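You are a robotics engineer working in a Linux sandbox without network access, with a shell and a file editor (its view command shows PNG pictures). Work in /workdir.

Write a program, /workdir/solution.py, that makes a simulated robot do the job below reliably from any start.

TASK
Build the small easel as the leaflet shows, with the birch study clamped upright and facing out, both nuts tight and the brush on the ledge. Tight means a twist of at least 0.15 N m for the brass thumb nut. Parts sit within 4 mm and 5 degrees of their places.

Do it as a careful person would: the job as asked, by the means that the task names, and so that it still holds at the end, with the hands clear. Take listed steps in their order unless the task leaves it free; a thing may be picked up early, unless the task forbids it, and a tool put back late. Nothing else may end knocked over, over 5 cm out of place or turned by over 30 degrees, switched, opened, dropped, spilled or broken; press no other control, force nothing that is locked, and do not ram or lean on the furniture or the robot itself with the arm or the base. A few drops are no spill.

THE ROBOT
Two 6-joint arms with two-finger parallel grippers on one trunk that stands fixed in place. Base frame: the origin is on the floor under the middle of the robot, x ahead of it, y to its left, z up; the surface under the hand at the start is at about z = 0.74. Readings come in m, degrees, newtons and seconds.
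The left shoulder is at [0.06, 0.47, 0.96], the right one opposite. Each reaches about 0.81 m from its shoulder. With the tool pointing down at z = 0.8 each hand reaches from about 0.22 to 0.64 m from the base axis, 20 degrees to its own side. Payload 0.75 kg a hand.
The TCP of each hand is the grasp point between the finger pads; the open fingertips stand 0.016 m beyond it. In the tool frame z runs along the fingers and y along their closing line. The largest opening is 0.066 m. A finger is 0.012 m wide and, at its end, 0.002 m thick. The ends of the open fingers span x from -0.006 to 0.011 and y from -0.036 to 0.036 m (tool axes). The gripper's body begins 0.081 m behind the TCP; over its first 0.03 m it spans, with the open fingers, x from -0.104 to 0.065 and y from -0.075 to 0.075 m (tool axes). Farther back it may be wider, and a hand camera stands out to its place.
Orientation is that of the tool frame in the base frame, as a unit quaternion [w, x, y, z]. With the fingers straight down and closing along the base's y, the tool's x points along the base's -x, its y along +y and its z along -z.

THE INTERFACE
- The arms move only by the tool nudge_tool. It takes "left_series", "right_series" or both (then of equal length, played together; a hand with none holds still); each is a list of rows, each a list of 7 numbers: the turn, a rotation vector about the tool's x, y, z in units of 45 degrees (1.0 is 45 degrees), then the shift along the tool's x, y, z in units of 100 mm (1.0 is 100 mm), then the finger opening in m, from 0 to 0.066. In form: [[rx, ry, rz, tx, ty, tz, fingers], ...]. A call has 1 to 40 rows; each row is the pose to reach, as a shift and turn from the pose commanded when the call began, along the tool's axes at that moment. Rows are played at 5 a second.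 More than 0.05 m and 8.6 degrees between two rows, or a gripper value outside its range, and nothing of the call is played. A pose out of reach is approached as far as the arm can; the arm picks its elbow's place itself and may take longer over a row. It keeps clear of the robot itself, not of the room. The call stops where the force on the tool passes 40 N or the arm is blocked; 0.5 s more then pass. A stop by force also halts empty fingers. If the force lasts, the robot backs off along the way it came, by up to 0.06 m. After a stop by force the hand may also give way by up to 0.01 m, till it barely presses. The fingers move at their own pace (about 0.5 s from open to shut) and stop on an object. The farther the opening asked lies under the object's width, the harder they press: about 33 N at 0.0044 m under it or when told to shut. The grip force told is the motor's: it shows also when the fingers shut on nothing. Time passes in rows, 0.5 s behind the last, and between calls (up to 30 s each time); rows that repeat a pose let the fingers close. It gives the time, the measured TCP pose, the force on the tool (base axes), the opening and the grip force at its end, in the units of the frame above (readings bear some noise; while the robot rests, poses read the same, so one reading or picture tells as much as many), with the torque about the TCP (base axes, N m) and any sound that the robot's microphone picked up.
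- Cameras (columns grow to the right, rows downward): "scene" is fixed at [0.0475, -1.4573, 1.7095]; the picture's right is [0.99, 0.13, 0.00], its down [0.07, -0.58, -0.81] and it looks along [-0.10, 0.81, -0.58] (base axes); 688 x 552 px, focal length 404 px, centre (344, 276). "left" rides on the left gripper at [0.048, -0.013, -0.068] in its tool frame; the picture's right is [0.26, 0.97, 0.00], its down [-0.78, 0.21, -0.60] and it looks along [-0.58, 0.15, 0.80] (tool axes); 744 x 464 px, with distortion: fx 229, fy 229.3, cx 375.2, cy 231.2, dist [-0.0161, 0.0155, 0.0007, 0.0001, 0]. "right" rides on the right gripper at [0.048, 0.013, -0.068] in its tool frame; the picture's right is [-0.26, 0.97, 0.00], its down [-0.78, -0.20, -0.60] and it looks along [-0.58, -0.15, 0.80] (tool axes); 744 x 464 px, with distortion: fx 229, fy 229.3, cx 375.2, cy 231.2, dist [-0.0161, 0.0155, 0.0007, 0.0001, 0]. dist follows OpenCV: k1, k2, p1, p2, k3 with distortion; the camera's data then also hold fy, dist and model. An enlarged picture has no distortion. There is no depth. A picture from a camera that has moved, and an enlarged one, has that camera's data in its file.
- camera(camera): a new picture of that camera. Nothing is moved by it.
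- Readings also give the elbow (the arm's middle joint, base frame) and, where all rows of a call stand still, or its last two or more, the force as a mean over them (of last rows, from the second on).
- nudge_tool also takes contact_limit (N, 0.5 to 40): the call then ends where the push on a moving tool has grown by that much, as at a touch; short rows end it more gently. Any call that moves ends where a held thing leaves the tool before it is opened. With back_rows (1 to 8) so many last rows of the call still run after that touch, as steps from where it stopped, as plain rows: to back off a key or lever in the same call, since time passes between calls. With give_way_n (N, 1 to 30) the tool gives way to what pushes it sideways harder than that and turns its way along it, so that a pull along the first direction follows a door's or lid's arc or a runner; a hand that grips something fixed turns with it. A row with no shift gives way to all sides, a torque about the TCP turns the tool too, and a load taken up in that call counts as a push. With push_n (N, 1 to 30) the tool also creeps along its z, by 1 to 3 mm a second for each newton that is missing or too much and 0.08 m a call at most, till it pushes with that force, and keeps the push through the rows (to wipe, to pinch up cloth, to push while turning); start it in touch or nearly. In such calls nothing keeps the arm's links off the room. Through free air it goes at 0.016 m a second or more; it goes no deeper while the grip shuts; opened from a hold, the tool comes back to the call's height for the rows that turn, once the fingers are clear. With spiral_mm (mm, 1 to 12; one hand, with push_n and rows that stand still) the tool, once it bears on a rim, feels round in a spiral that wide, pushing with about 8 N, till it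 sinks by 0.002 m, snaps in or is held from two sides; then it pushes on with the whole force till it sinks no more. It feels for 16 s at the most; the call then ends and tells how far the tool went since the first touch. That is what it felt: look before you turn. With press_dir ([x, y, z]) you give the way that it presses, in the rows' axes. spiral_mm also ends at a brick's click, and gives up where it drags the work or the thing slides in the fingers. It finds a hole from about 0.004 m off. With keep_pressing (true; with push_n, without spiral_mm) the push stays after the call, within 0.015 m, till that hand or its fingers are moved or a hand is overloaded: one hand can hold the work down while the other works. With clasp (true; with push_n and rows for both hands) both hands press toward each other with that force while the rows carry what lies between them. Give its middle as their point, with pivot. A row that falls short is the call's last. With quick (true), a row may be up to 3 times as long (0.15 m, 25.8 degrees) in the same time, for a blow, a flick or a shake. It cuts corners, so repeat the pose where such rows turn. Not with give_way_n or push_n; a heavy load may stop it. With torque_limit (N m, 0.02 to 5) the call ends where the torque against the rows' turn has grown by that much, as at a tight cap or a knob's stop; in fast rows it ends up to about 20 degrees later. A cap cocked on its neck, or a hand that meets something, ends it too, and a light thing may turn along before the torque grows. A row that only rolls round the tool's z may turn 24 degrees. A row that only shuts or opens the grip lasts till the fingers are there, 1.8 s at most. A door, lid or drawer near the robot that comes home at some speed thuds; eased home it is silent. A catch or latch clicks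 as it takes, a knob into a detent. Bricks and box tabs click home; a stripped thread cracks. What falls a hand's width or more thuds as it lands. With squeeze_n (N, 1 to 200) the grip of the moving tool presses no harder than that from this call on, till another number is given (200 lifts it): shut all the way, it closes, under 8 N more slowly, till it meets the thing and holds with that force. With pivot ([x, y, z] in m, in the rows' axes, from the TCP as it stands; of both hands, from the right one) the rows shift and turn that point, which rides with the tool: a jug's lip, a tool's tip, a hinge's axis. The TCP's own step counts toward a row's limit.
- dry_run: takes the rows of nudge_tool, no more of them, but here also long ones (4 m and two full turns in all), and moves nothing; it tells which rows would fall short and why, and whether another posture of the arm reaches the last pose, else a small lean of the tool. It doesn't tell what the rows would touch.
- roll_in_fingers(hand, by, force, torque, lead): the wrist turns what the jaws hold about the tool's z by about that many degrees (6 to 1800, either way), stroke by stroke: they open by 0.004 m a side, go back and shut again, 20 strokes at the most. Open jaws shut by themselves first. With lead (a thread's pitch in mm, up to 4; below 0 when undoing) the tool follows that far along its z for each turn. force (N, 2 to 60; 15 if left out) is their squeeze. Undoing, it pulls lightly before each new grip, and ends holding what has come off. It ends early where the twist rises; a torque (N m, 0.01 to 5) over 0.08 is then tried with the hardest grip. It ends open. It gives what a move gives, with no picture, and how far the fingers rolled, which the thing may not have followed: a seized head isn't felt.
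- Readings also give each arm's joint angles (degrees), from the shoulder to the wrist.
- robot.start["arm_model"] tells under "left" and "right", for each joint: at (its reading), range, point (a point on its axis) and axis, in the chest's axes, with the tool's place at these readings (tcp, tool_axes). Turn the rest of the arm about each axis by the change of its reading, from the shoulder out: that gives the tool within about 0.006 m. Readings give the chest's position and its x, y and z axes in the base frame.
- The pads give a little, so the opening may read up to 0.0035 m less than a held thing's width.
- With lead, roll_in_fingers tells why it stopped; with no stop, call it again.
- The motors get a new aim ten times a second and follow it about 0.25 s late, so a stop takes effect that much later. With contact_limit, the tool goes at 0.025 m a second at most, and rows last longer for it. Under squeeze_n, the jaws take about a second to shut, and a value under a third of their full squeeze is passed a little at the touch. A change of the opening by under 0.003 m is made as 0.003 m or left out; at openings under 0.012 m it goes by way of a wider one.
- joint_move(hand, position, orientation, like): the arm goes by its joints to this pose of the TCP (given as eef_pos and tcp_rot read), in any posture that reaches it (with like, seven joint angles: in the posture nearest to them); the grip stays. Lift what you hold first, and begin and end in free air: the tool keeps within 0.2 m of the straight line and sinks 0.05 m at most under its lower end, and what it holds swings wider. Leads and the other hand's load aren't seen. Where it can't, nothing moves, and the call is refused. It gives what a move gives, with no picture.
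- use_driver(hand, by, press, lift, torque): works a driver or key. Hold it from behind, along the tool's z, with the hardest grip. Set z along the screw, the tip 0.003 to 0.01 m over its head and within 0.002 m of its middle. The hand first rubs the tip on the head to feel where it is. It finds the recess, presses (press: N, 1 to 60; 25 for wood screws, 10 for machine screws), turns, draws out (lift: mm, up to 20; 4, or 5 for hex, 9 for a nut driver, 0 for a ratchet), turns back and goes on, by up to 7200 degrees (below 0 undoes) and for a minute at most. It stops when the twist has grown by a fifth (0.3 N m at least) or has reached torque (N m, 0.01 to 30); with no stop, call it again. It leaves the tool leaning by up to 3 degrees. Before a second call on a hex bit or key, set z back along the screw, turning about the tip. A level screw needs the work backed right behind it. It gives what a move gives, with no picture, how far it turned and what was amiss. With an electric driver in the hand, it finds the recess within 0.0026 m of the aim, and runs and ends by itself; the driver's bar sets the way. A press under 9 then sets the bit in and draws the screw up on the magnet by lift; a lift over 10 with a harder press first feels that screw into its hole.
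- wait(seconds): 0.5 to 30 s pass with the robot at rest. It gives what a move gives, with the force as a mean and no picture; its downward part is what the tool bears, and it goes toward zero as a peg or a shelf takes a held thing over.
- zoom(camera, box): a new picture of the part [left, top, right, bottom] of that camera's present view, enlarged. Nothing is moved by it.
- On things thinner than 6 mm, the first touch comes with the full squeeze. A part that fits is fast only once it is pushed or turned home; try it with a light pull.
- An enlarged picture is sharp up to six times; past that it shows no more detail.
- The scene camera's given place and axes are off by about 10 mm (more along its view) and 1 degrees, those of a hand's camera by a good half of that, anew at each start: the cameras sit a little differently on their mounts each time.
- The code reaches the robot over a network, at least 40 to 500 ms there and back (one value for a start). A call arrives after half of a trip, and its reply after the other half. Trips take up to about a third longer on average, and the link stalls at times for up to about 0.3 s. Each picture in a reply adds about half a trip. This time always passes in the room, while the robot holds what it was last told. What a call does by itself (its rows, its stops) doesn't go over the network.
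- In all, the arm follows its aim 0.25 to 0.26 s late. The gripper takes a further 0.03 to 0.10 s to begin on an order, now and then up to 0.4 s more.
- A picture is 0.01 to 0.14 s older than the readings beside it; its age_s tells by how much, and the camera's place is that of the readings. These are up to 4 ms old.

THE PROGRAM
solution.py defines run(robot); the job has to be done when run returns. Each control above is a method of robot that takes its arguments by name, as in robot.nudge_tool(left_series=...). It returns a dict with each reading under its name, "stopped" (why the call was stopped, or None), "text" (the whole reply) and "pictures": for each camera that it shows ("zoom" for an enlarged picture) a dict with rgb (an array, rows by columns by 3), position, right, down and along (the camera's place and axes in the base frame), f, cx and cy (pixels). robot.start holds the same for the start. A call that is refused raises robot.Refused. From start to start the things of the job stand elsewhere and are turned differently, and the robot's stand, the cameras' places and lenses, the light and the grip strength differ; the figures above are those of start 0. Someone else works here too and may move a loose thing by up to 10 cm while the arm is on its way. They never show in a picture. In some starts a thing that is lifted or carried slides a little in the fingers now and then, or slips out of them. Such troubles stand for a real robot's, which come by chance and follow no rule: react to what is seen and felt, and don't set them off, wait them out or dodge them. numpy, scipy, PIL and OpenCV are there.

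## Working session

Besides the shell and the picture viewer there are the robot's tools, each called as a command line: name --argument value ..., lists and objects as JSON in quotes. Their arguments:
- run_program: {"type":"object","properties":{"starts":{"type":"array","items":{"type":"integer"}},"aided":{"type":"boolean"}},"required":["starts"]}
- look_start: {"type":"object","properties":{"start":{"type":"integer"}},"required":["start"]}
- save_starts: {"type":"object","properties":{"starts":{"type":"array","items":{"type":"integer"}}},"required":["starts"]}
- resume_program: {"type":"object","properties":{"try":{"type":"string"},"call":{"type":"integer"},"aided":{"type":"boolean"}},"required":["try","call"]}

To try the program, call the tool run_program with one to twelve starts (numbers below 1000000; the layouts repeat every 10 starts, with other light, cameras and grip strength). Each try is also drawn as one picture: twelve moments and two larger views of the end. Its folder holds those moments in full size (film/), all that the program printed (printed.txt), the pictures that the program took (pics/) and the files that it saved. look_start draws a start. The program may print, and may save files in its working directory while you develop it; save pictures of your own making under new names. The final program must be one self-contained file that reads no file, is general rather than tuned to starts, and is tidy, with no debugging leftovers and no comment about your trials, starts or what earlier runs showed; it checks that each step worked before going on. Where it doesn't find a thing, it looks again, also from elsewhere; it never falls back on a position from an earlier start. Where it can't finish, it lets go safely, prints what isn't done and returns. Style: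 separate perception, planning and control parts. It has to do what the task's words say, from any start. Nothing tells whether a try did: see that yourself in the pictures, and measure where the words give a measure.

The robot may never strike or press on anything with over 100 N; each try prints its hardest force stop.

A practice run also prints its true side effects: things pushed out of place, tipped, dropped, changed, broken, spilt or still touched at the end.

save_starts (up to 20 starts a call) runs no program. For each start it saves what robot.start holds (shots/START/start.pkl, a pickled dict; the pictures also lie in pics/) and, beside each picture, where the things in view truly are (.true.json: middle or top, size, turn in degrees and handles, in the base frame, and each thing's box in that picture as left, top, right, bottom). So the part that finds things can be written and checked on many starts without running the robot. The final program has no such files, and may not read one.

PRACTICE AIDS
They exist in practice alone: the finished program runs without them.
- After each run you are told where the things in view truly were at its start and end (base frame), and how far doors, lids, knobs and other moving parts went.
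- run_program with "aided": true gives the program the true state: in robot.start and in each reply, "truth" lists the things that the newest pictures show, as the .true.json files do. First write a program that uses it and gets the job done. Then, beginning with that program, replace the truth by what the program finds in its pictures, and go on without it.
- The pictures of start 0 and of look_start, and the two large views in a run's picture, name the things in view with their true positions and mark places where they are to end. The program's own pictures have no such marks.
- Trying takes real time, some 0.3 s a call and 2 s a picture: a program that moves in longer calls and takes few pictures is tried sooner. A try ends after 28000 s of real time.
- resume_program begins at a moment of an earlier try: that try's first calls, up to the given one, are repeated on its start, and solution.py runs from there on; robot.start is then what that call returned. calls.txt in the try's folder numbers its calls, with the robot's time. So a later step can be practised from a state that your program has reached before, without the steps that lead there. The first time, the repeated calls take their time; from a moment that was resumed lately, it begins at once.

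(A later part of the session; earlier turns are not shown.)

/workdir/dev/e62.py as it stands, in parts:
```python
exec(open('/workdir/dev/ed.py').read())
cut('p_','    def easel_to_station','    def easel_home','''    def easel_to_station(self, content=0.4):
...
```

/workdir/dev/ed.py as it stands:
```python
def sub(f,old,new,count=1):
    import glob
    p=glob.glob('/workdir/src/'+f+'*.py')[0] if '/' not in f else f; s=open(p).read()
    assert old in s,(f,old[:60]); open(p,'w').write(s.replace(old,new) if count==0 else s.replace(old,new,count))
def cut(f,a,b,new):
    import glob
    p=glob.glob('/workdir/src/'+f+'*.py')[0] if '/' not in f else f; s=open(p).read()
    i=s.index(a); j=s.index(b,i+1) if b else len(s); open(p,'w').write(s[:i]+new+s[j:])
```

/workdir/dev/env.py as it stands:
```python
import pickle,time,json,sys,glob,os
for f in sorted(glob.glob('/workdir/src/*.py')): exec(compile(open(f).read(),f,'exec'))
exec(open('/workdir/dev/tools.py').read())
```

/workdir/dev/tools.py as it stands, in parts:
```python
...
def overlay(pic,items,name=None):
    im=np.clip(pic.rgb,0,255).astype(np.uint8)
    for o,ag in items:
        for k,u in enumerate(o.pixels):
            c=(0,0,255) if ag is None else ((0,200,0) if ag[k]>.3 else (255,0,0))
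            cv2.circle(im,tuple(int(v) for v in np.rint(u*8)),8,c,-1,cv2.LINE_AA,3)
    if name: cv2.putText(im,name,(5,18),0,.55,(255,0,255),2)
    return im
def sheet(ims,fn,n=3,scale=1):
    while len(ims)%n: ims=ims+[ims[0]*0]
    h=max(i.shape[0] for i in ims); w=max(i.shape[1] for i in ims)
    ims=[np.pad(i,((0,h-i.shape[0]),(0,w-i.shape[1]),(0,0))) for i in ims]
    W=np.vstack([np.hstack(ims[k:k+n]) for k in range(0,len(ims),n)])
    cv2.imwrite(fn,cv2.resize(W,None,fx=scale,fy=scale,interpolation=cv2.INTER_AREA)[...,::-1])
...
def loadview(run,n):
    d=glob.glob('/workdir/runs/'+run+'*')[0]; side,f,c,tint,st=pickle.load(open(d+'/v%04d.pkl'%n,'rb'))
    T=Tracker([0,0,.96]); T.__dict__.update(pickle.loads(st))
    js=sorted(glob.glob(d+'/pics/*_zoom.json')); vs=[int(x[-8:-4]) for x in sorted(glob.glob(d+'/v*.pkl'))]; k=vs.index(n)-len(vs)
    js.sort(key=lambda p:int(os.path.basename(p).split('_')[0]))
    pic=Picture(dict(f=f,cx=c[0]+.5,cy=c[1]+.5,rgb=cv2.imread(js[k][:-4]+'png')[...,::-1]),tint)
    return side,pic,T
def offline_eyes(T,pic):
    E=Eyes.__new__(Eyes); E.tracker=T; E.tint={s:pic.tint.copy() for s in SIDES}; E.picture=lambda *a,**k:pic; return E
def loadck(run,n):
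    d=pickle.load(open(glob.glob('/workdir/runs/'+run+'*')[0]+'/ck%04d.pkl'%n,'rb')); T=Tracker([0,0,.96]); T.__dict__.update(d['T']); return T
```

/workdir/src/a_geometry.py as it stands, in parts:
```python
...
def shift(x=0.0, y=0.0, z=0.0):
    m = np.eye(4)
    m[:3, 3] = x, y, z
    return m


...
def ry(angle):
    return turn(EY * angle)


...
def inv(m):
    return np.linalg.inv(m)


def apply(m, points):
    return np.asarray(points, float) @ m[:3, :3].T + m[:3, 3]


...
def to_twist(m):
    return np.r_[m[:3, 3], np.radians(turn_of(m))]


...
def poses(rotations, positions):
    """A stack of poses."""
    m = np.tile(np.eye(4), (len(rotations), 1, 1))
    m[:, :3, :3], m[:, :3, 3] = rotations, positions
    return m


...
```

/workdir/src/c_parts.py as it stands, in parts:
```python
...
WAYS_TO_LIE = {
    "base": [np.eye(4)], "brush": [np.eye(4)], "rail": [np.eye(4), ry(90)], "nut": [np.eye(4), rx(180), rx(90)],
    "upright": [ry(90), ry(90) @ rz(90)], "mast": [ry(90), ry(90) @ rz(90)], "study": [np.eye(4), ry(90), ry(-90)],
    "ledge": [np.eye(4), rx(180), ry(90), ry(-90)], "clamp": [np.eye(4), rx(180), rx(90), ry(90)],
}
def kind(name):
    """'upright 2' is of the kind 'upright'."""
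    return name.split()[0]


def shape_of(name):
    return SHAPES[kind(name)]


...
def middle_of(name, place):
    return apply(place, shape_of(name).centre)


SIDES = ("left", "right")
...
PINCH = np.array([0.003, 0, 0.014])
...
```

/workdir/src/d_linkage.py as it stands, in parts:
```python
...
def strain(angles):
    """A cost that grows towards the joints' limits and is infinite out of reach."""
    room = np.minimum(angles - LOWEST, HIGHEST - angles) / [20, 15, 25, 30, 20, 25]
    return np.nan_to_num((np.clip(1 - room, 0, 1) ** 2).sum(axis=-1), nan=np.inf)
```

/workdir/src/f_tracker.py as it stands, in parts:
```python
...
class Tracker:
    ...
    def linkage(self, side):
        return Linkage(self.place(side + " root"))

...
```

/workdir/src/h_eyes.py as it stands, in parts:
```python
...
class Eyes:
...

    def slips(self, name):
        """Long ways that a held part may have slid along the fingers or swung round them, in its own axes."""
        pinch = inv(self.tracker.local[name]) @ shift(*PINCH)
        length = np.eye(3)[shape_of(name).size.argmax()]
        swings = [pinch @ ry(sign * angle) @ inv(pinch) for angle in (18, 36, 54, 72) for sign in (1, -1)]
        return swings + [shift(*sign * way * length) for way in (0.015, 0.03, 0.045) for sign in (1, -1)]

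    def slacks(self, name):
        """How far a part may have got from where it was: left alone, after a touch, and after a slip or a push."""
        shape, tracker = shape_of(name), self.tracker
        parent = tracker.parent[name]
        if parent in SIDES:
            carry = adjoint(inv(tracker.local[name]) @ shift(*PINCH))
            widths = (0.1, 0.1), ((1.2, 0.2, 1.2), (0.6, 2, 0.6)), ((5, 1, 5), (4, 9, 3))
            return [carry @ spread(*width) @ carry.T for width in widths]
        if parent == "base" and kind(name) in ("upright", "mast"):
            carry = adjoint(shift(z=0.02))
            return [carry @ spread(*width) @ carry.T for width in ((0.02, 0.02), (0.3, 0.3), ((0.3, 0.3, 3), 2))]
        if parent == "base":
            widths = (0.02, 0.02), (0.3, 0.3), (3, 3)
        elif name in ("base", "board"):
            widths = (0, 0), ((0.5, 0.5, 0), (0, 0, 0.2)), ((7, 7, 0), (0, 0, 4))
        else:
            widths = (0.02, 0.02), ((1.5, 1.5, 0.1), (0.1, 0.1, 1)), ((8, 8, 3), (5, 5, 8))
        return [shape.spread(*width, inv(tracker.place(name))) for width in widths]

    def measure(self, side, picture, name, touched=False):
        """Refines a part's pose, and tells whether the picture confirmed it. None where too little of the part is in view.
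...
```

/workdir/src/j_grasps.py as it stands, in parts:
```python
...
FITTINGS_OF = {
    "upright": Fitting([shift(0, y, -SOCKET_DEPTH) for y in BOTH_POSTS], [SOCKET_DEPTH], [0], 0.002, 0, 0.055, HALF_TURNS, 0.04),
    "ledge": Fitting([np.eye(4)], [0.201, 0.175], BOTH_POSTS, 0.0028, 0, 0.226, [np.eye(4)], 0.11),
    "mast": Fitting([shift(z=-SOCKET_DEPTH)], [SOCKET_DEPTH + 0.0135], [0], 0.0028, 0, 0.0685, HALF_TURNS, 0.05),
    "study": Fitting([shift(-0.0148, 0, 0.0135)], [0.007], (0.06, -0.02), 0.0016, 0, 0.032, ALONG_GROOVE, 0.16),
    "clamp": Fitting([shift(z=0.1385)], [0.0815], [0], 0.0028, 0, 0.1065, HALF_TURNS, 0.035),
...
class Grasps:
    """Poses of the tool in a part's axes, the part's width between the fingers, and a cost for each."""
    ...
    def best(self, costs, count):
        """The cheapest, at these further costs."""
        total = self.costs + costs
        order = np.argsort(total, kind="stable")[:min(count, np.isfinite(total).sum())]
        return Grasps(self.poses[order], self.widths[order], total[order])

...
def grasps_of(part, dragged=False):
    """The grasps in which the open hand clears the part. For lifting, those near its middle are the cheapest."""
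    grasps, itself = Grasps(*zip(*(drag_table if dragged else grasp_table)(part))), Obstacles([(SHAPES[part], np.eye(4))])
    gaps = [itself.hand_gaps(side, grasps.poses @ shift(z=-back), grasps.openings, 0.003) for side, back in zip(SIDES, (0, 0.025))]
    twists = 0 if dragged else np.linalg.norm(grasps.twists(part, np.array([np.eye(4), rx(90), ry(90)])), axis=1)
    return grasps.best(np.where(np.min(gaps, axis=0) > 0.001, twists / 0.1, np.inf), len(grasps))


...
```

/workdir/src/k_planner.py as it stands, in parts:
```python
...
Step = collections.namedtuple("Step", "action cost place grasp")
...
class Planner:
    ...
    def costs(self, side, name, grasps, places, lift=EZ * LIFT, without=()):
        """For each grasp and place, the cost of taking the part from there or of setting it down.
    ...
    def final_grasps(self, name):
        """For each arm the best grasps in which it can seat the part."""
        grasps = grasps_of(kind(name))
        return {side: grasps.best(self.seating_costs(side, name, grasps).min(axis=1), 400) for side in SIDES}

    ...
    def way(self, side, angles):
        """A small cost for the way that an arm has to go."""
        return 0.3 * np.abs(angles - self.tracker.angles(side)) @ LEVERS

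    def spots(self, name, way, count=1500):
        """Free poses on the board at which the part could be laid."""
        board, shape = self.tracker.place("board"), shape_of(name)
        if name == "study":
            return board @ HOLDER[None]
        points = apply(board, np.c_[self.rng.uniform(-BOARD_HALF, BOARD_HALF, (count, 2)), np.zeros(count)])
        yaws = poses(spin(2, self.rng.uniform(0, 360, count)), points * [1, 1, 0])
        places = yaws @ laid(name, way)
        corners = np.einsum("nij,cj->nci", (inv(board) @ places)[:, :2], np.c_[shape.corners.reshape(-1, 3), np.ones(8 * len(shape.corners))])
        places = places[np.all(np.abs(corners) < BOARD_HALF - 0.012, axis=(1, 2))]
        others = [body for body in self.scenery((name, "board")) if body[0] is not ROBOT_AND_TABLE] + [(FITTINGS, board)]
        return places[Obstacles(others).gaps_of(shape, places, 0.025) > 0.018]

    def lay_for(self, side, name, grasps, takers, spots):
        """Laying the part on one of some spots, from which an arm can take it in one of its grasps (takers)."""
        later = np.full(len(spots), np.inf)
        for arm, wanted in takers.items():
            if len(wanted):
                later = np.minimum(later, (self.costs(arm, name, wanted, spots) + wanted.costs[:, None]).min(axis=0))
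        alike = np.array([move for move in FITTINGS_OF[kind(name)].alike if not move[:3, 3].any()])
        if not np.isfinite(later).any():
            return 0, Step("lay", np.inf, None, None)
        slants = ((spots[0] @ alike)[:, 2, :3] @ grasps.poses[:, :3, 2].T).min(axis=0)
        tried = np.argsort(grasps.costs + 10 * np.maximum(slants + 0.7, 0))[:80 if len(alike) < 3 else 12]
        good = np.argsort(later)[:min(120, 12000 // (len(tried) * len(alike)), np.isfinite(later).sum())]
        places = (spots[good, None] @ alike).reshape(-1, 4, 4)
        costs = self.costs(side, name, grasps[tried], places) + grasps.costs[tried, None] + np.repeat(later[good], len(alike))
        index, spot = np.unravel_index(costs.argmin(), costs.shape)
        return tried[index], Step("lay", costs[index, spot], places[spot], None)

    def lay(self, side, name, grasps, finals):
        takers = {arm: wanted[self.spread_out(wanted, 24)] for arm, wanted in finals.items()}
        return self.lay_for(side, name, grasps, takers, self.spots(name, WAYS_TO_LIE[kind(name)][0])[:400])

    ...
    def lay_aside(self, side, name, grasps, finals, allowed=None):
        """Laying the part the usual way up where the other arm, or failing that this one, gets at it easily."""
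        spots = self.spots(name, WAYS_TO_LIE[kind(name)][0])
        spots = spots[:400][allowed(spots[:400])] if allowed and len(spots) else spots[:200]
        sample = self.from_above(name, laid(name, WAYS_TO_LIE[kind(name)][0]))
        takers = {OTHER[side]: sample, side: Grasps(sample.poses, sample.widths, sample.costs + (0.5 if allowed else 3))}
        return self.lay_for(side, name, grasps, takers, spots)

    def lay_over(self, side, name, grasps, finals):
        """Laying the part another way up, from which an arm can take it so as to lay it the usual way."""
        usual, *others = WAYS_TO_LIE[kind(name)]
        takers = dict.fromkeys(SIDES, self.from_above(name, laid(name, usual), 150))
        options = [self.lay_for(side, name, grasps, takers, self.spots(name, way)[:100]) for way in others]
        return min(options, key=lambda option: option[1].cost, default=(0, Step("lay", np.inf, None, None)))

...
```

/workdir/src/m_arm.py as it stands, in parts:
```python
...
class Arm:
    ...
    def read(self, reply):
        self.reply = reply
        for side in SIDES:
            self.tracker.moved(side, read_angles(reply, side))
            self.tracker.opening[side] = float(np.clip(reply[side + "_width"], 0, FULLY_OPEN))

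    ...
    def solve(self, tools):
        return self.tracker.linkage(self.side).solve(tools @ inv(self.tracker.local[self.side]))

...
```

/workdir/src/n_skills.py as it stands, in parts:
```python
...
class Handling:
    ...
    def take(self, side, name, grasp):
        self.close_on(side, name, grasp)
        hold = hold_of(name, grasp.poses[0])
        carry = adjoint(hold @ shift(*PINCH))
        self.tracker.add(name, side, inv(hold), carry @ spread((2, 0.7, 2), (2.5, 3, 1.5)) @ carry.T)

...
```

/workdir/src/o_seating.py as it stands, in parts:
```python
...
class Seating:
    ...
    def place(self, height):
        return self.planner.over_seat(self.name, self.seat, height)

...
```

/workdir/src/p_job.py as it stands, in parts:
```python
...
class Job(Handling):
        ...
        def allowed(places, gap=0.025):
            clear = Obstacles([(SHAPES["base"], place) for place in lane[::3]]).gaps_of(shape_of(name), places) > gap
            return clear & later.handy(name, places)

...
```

View /workdir/pics/m.png

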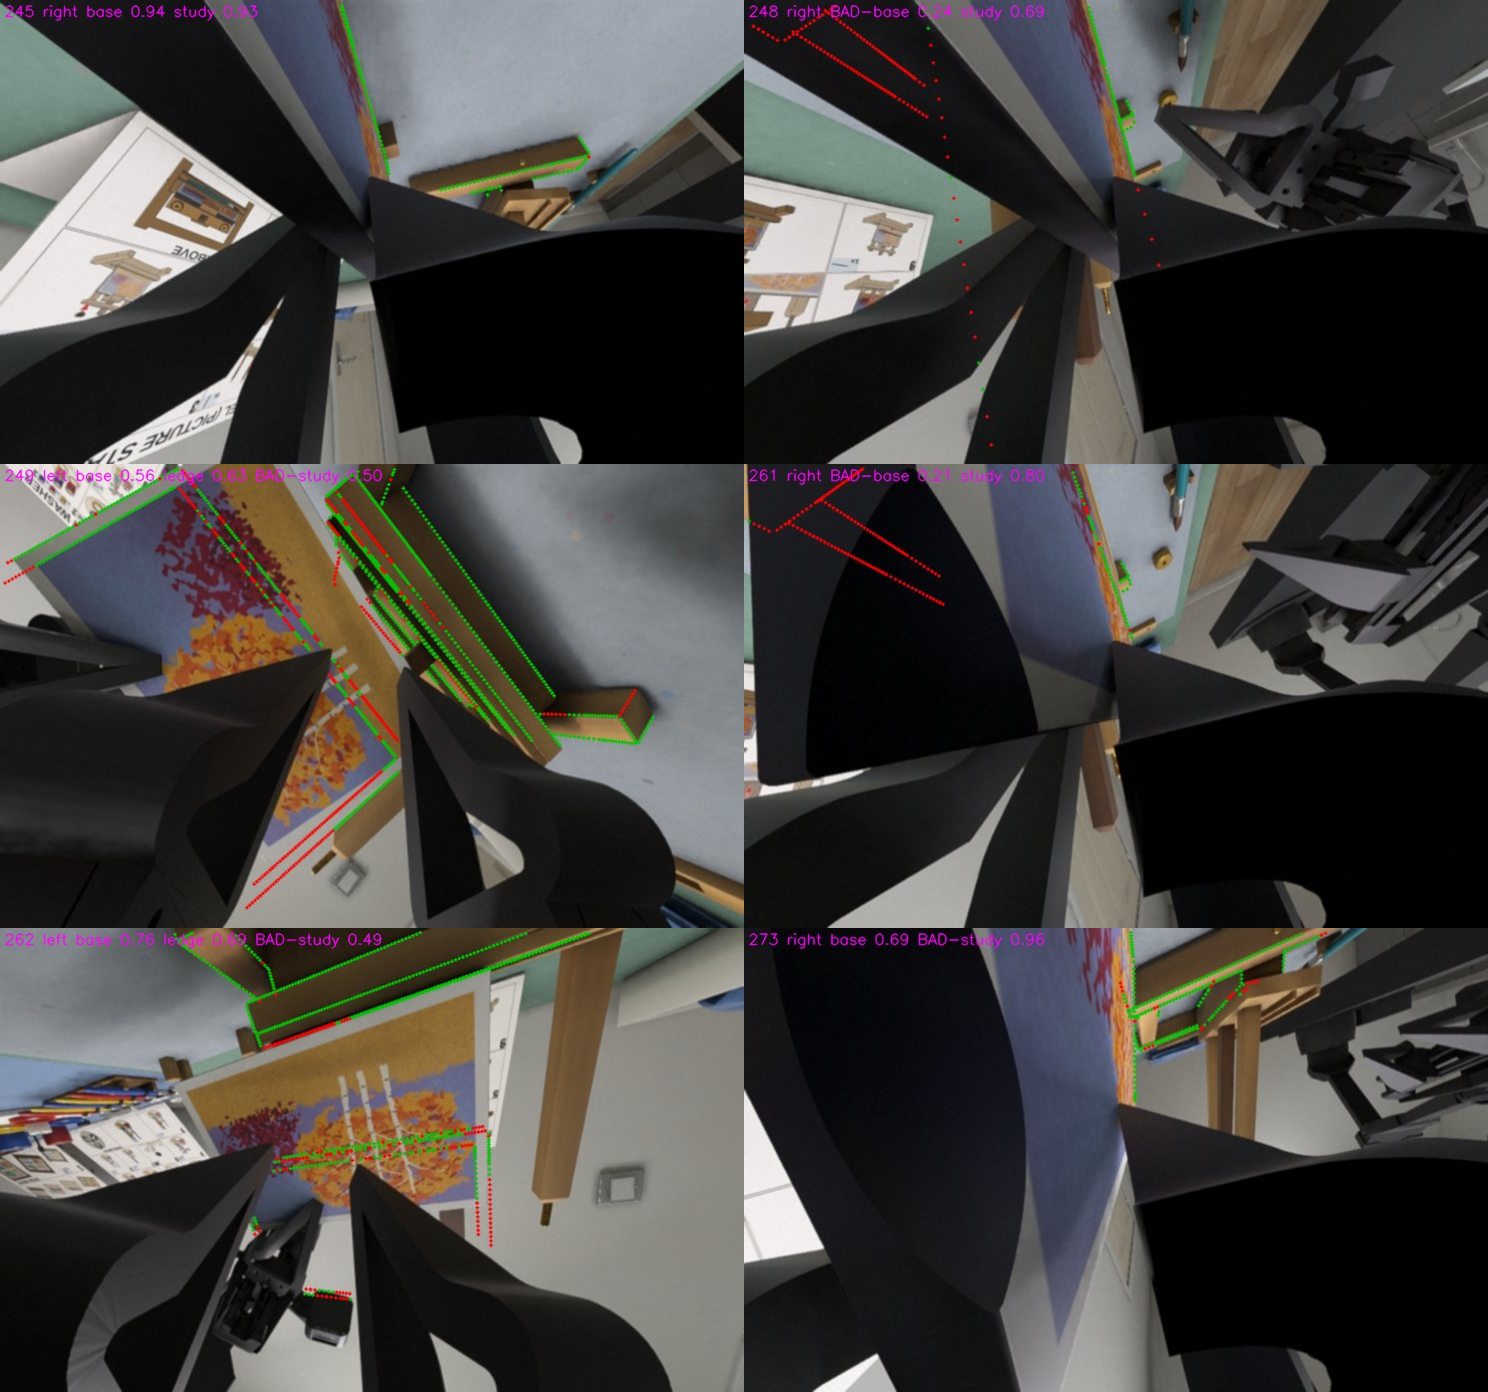

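```bash
cd /workdir; cat dev/tools.py | head -40; cat dev/t31.py; cat > dev/t60.py <<'E'
exec(open('/workdir/dev/env.py').read())
np.set_printoptions(precision=2,suppress=True,linewidth=200)
run,name=sys.argv[1],sys.argv[2]
for n in sys.argv[3:]:
    T=loadck(run,int(n)); P=Planner(T); held=T.parent[name] in SIDES
    F=P.final_grasps(name); print(n,'held' if held else 'lying',middle_of(name,T.place(name)),'finals',{s:(len(g),g.costs[:1]) for s,g in F.items()})
    if held: side=T.parent[name]; opts={side:Grasps([inv(T.local[name])],[T.opening[side]],[0.0])}
    else:
        G=grasps_of(kind(name)); opts={s:G.best(P.costs(s,name,G,[T.place(name)])[:,0],400) for s in SIDES}
    for f in (P.seat,P.hand_over,P.lay,P.lay_aside,P.hand_back):
        for s,g in opts.items():
            if len(g):
                t=time.time(); i,st=f(s,name,g,F); print('   ',f.__name__,s,len(g),'%.2f'%st.cost,None if st.place is None else middle_of(name,st.place),'%.1fs'%(time.time()-t))
E
python dev/t60.py 036_start96 clamp 331 340 349 358 431 441
```

```text
np.set_printoptions(precision=2,suppress=True,linewidth=170)
U=np.array([1e3,1e3,1e3,57.3,57.3,57.3])
def overlay(pic,items,name=None):
    im=np.clip(pic.rgb,0,255).astype(np.uint8)
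    for o,ag in items:
        for k,u in enumerate(o.pixels):
            c=(0,0,255) if ag is None else ((0,200,0) if ag[k]>.3 else (255,0,0))
            cv2.circle(im,tuple(int(v) for v in np.rint(u*8)),8,c,-1,cv2.LINE_AA,3)
    if name: cv2.putText(im,name,(5,18),0,.55,(255,0,255),2)
    return im
def sheet(ims,fn,n=3,scale=1):
    while len(ims)%n: ims=ims+[ims[0]*0]
    h=max(i.shape[0] for i in ims); w=max(i.shape[1] for i in ims)
    ims=[np.pad(i,((0,h-i.shape[0]),(0,w-i.shape[1]),(0,0))) for i in ims]
    W=np.vstack([np.hstack(ims[k:k+n]) for k in range(0,len(ims),n)])
    cv2.imwrite(fn,cv2.resize(W,None,fx=scale,fy=scale,interpolation=cv2.INTER_AREA)[...,::-1])
def campose(p):
    u,_,v=np.linalg.svd(np.c_[p['right'],p['down'],p['along']]); return pose(u@v,p['position'])
def drawblocks(im,pic,poses,halves,col=(255,255,0)):
    S=np.array(list(itertools.product((-1,1),repeat=3)))
    for M,h in zip(poses,halves):
        P=apply(M,S*h); u=pic.project(P)
        for a in range(8):
            for b in (1,2,4):
                if a<a^b and P[a,2]>.01 and P[a^b,2]>.01: cv2.line(im,tuple(int(v) for v in u[a]),tuple(int(v) for v in u[a^b]),col,1,cv2.LINE_AA)
def logpics(run,tag): return [e for e in pickle.load(open(f'/workdir/runs/{run}/log.pkl','rb')) if e[0]=='pic' and e[2] in tag]
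def loadview(run,n):
    d=glob.glob('/workdir/runs/'+run+'*')[0]; side,f,c,tint,st=pickle.load(open(d+'/v%04d.pkl'%n,'rb'))
    T=Tracker([0,0,.96]); T.__dict__.update(pickle.loads(st))
    js=sorted(glob.glob(d+'/pics/*_zoom.json')); vs=[int(x[-8:-4]) for x in sorted(glob.glob(d+'/v*.pkl'))]; k=vs.index(n)-len(vs)
    js.sort(key=lambda p:int(os.path.basename(p).split('_')[0]))
    pic=Picture(dict(f=f,cx=c[0]+.5,cy=c[1]+.5,rgb=cv2.imread(js[k][:-4]+'png')[...,::-1]),tint)
    return side,pic,T
def offline_eyes(T,pic):
    E=Eyes.__new__(Eyes); E.tracker=T; E.tint={s:pic.tint.copy() for s in SIDES}; E.picture=lambda *a,**k:pic; return E
def loadck(run,n):
    d=pickle.load(open(glob.glob('/workdir/runs/'+run+'*')[0]+'/ck%04d.pkl'%n,'rb')); T=Tracker([0,0,.96]); T.__dict__.update(d['T']); return T
exec(open('dev/env.py').read())
run,name=sys.argv[1:3]; ims=[]
for n in map(int,sys.argv[3:]):
    side,pic,T=loadview(run,n); E=offline_eyes(T,pic); sl=E.slacks(name)
    fs=[E.fit(side,pic,name,s) for s in sl[1:]]
    print(n,side,' | '.join('%.2f/%d s%.2f %s'%(f.quality,f.count,f.support,to_twist(inv(T.belief(side+' camera',name)[0])@f.place)*U) for f in fs if f))
    if fs[0]: ims.append(overlay(pic,[(fs[0].outline,fs[0].agree)],str(n)))
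sheet(ims,"pics/m.png",3 if len(ims)>4 else 2,.75 if len(ims)>4 else 1.1)
331 lying [ 0.45 -0.39  0.76] finals {'left': (0, array([], dtype=float64)), 'right': (8, array([1.68]))}
    seat right 20 inf [ 0.56 -0.02  0.94] 0.0s
    hand_over right 20 inf None 0.0s
    lay right 20 inf None 0.0s
    lay_aside right 20 0.56 [0.42 0.12 0.76] 0.7s
    hand_back right 20 inf None 0.3s
340 held [ 0.44 -0.39  0.81] finals {'left': (0, array([], dtype=float64)), 'right': (8, array([1.67]))}
    seat right 1 inf [ 0.56 -0.02  0.94] 0.0s
    hand_over right 1 inf None 0.0s
    lay right 1 inf None 0.0s
    lay_aside right 1 3.01 [ 0.56 -0.31  0.76] 0.6s
    hand_back right 1 inf None 0.1s
349 lying [ 0.55 -0.3   0.76] finals {'left': (0, array([], dtype=float64)), 'right': (8, array([1.69]))}
    seat right 26 inf [ 0.56 -0.02  0.94] 0.0s
    hand_over right 26 inf None 0.0s
    lay right 26 inf None 0.0s
    lay_aside right 26 0.32 [0.42 0.12 0.76] 0.8s
    hand_back right 26 inf None 0.4s
358 held [ 0.55 -0.3   0.82] finals {'left': (0, array([], dtype=float64)), 'right': (8, array([1.69]))}
    seat right 1 inf [ 0.56 -0.02  0.94] 0.0s
    hand_over right 1 inf None 0.0s
    lay right 1 inf None 0.0s
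    lay_aside right 1 0.30 [0.42 0.12 0.76] 0.6s
    hand_back right 1 inf None 0.1s
431 held [ 0.45 -0.21  0.82] finals {'left': (0, array([], dtype=float64)), 'right': (8, array([1.69]))}
    seat right 1 inf [ 0.56 -0.02  0.94] 0.0s
    hand_over right 1 inf None 0.0s
    lay right 1 inf None 0.0s
    lay_aside right 1 1.83 [0.44 0.13 0.76] 0.7s
    hand_back right 1 inf None 0.1s
441 lying [0.43 0.13 0.76] finals {'left': (0, array([], dtype=float64)), 'right': (8, array([1.69]))}
    seat left 32 inf [ 0.56 -0.02  0.94] 0.0s
    seat right 7 inf [ 0.56 -0.02  0.94] 0.0s
    hand_over left 32 3.85 [0.39 0.13 0.98] 0.0s
    hand_over right 7 inf None 0.0s
    lay left 32 inf None 0.0s
    lay right 7 inf None 0.0s
    lay_aside left 32 0.17 [0.46 0.02 0.76] 0.8s
    lay_aside right 7 3.64 [ 0.61 -0.29  0.76] 0.7s
    hand_back left 32 inf None 0.5s
    hand_back right 7 inf None 0.1s
```

```bash
cd /workdir; cp -r src backup/src_12; python - <<'E'
exec(open('dev/ed.py').read())
cut('h_','    def slips(self, name):','    def slacks(','''    def slips(self, name):
        """Long ways that a held part may have slid between the fingers or swung round them, in its own axes. The least come first."""
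        pinch, shape = inv(self.tracker.local[name]) @ shift(*PINCH), shape_of(name)
        slides = 0.015 * np.array(list(itertools.product(range(-4, 5), repeat=3)))
        lengths, inside = np.linalg.norm(slides, axis=1), np.all(np.abs(pinch[:3, 3] - slides - shape.centre) < shape.size / 2 + 0.004, axis=1)
        moves = [(length / 0.015, shift(*slide)) for slide, length in zip(slides[inside], lengths[inside])
                 if 0 < length < 0.064 and abs(slide @ pinch[:3, 1]) < 0.3 * length]
        moves += [(abs(steps) - 0.1, pinch @ ry(18 * steps) @ inv(pinch)) for steps in range(-4, 5) if steps]
        return [move for _, move in sorted(moves, key=lambda entry: entry[0])]

''')
cut('k_','    def lay_for(self','    def lay(self','''    def strains(self, side, grasps, places):
        """For each place, the least cost of reaching it in one of some grasps, whatever is in the way."""
        return (strain(self.tracker.linkage(side).solve(places[:, None] @ grasps.poses)) + grasps.costs).min(axis=1, initial=np.inf)

    def lay_for(self, side, name, grasps, takers, spots, count=250):
        """Laying the part on one of some spots, from which an arm can take it in one of its grasps (takers).
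        Only so many spots are checked for room, those first that the arms reach best."""
        none, alike = (0, Step("lay", np.inf, None, None)), np.array([move for move in FITTINGS_OF[kind(name)].alike if not move[:3, 3].any()])
        if not len(spots):
            return none
        slants = ((spots[0] @ alike)[:, 2, :3] @ grasps.poses[:, :3, 2].T).min(axis=0)
        tried = np.argsort(grasps.costs + 10 * np.maximum(slants + 0.7, 0))[:80 if len(alike) < 3 else 12]
        own = np.min([self.strains(side, grasps[tried], spots @ move) for move in alike], axis=0)
        hopes = own + np.min([self.strains(arm, wanted, spots) for arm, wanted in takers.items()], axis=0)
        best = np.argsort(hopes)[:min(count, np.isfinite(hopes).sum())]
        if not len(best):
            return none
        later = np.min([(self.costs(arm, name, wanted, spots[best]) + wanted.costs[:, None]).min(axis=0, initial=np.inf)
                        for arm, wanted in takers.items()], axis=0)
        good = np.argsort(later + own[best])[:min(120, 12000 // (len(tried) * len(alike)))]
        places = (spots[best[good], None] @ alike).reshape(-1, 4, 4)
        costs = self.costs(side, name, grasps[tried], places) + grasps.costs[tried, None] + np.repeat(later[good], len(alike))
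        index, spot = np.unravel_index(costs.argmin(), costs.shape)
        return tried[index], Step("lay", costs[index, spot], places[spot], None)

''')
sub('k_','takers, self.spots(name, WAYS_TO_LIE[kind(name)][0])[:400])','takers, self.spots(name, WAYS_TO_LIE[kind(name)][0]))')
sub('k_','''        spots = spots[:400][allowed(spots[:400])] if allowed and len(spots) else spots[:200]
''','''        if allowed and len(spots):
            spots = spots[:400][allowed(spots[:400])]
''')
sub('k_','self.spots(name, way)[:100])','self.spots(name, way)[:300], 100)')
sub('k_','def spots(self, name, way, count=1500):','def spots(self, name, way, count=2500):')
E
python dev/lint.py; python dev/t60.py 036_start96 clamp 331 340 349 358 377 395 413 431 441 | grep -v " inf "
```

```text
lines 2875 longest 146
331 lying [ 0.45 -0.39  0.76] finals {'left': (0, array([], dtype=float64)), 'right': (8, array([1.68]))}
    lay_aside right 20 0.93 [ 0.46 -0.06  0.76] 0.7s
340 held [ 0.44 -0.39  0.81] finals {'left': (0, array([], dtype=float64)), 'right': (8, array([1.67]))}
    lay_aside right 1 3.01 [ 0.44 -0.26  0.76] 0.4s
349 lying [ 0.55 -0.3   0.76] finals {'left': (0, array([], dtype=float64)), 'right': (8, array([1.69]))}
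    lay_aside right 26 0.83 [ 0.46 -0.06  0.76] 0.7s
358 held [ 0.55 -0.3   0.82] finals {'left': (0, array([], dtype=float64)), 'right': (8, array([1.69]))}
    lay_aside right 1 0.60 [0.46 0.03 0.76] 0.4s
377 held [ 0.53 -0.3   0.82] finals {'left': (0, array([], dtype=float64)), 'right': (8, array([1.69]))}
    lay_aside right 1 0.54 [0.46 0.03 0.76] 0.4s
395 held [ 0.6  -0.31  0.82] finals {'left': (0, array([], dtype=float64)), 'right': (8, array([1.7]))}
    lay_aside right 1 0.66 [0.46 0.03 0.76] 0.4s
413 held [ 0.52 -0.27  0.82] finals {'left': (0, array([], dtype=float64)), 'right': (8, array([1.7]))}
    lay_aside right 1 3.01 [ 0.58 -0.28  0.76] 0.4s
431 held [ 0.45 -0.21  0.82] finals {'left': (0, array([], dtype=float64)), 'right': (8, array([1.69]))}
    lay_aside right 1 0.55 [0.46 0.03 0.76] 0.4s
441 lying [0.43 0.13 0.76] finals {'left': (0, array([], dtype=float64)), 'right': (8, array([1.69]))}
    hand_over left 32 3.85 [0.39 0.13 0.98] 0.0s
    lay_aside left 32 0.56 [0.42 0.13 0.76] 0.7s
    lay_aside right 7 0.73 [0.47 0.   0.76] 0.5s
```

```bash
cd /workdir; cat > dev/t61.py <<'E'
exec(open('dev/env.py').read())
run,name=sys.argv[1:3]; ims=[]
for n in map(int,sys.argv[3:]):
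    side,pic,T=loadview(run,n); E=offline_eyes(T,pic); before=T.local[name].copy(); t=time.time()
    got=[]; take=T.take
    T.take=lambda f,nm,fit:(got.append(fit),take(f,nm,fit))
    ok=E.measure(side,pic,name,True)
    print(n,side,ok,len(E.slips(name)),'%.1fs'%(time.time()-t),got and '%.2f/%d s%.2f'%(got[0].quality,got[0].count,got[0].support),'pinch',apply(inv(T.local[name]),PINCH)*1e3,'moved',to_twist(inv(before)@T.local[name])*U)
    if got: ims.append(overlay(pic,[(got[0].outline,got[0].agree)],str(n)))
sheet(ims,"pics/m.png",3 if len(ims)>4 else 2,.75 if len(ims)>4 else 1)
E
python dev/t61.py 036_start83 study 245 248 249 262
```

```text
245 right True 65 0.1s 0.72/54 s0.24 pinch [ -0.35 -24.95  70.85] moved [  0.33 -10.04  -2.41  -3.98   0.65  -1.99]
248 right True 85 0.1s 0.69/80 s0.26 pinch [  7.4  -27.79  71.81] moved [-1.21 -9.3  11.1  -3.19 -2.87 -0.67]
249 left False 85 9.4s [] pinch [  7.4  -27.79  71.81] moved [ 0.  0.  0.  0.  0. -0.]
262 left True 51 0.7s 0.92/369 s0.80 pinch [ -0.29 -23.47 105.36] moved [ -4.96  -3.77 -40.04  -0.84   4.88  -0.66]
```

```bash
cd /workdir; ls; wc -l src/*.py; diff -r backup/src_12 src
```

```text
backup
dev
pics
runs
shots
solution.py
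src
start0
   135 src/a_geometry.py
   133 src/b_shape.py
   185 src/c_parts.py
    82 src/d_linkage.py
   222 src/e_edges.py
   138 src/f_tracker.py
   108 src/g_finder.py
   230 src/h_eyes.py
   164 src/i_space.py
   133 src/j_grasps.py
   402 src/k_planner.py
   194 src/m_arm.py
   205 src/n_skills.py
   103 src/o_seating.py
    78 src/oa_dragging.py
   102 src/ob_screwing.py
   261 src/p_job.py
  2875 total
diff -r backup/src_12/h_eyes.py src/h_eyes.py
70,74c70,77
<         """Long ways that a held part may have slid along the fingers or swung round them, in its own axes."""
<         pinch = inv(self.tracker.local[name]) @ shift(*PINCH)
<         length = np.eye(3)[shape_of(name).size.argmax()]
<         swings = [pinch @ ry(sign * angle) @ inv(pinch) for angle in (18, 36, 54, 72) for sign in (1, -1)]
<         return swings + [shift(*sign * way * length) for way in (0.015, 0.03, 0.045) for sign in (1, -1)]
---
>         """Long ways that a held part may have slid between the fingers or swung round them, in its own axes. The least come first."""
>         pinch, shape = inv(self.tracker.local[name]) @ shift(*PINCH), shape_of(name)
>         slides = 0.015 * np.array(list(itertools.product(range(-4, 5), repeat=3)))
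>         lengths, inside = np.linalg.norm(slides, axis=1), np.all(np.abs(pinch[:3, 3] - slides - shape.centre) < shape.size / 2 + 0.004, axis=1)
>         moves = [(length / 0.015, shift(*slide)) for slide, length in zip(slides[inside], lengths[inside])
>                  if 0 < length < 0.064 and abs(slide @ pinch[:3, 1]) < 0.3 * length]
>         moves += [(abs(steps) - 0.1, pinch @ ry(18 * steps) @ inv(pinch)) for steps in range(-4, 5) if steps]
>         return [move for _, move in sorted(moves, key=lambda entry: entry[0])]
diff -r backup/src_12/k_planner.py src/k_planner.py
195c195
<     def spots(self, name, way, count=1500):
---
>     def spots(self, name, way, count=2500):
208,216c208,217
<     def lay_for(self, side, name, grasps, takers, spots):
<         """Laying the part on one of some spots, from which an arm can take it in one of its grasps (takers)."""
<         later = np.full(len(spots), np.inf)
<         for arm, wanted in takers.items():
<             if len(wanted):
<                 later = np.minimum(later, (self.costs(arm, name, wanted, spots) + wanted.costs[:, None]).min(axis=0))
<         alike = np.array([move for move in FITTINGS_OF[kind(name)].alike if not move[:3, 3].any()])
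<         if not np.isfinite(later).any():
<             return 0, Step("lay", np.inf, None, None)
---
>     def strains(self, side, grasps, places):
>         """For each place, the least cost of reaching it in one of some grasps, whatever is in the way."""
>         return (strain(self.tracker.linkage(side).solve(places[:, None] @ grasps.poses)) + grasps.costs).min(axis=1, initial=np.inf)
> 
>     def lay_for(self, side, name, grasps, takers, spots, count=250):
>         """Laying the part on one of some spots, from which an arm can take it in one of its grasps (takers).
>         Only so many spots are checked for room, those first that the arms reach best."""
>         none, alike = (0, Step("lay", np.inf, None, None)), np.array([move for move in FITTINGS_OF[kind(name)].alike if not move[:3, 3].any()])
>         if not len(spots):
>             return none
219,220c220,228
<         good = np.argsort(later)[:min(120, 12000 // (len(tried) * len(alike)), np.isfinite(later).sum())]
<         places = (spots[good, None] @ alike).reshape(-1, 4, 4)
---
>         own = np.min([self.strains(side, grasps[tried], spots @ move) for move in alike], axis=0)
>         hopes = own + np.min([self.strains(arm, wanted, spots) for arm, wanted in takers.items()], axis=0)
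>         best = np.argsort(hopes)[:min(count, np.isfinite(hopes).sum())]
>         if not len(best):
>             return none
>         later = np.min([(self.costs(arm, name, wanted, spots[best]) + wanted.costs[:, None]).min(axis=0, initial=np.inf)
>                         for arm, wanted in takers.items()], axis=0)
>         good = np.argsort(later + own[best])[:min(120, 12000 // (len(tried) * len(alike)))]
>         places = (spots[best[good], None] @ alike).reshape(-1, 4, 4)
227c235
<         return self.lay_for(side, name, grasps, takers, self.spots(name, WAYS_TO_LIE[kind(name)][0])[:400])
---
>         return self.lay_for(side, name, grasps, takers, self.spots(name, WAYS_TO_LIE[kind(name)][0]))
235c243,244
<         spots = spots[:400][allowed(spots[:400])] if allowed and len(spots) else spots[:200]
---
>         if allowed and len(spots):
>             spots = spots[:400][allowed(spots[:400])]
244c253
<         options = [self.lay_for(side, name, grasps, takers, self.spots(name, way)[:100]) for way in others]
---
>         options = [self.lay_for(side, name, grasps, takers, self.spots(name, way)[:300], 100) for way in others]
```

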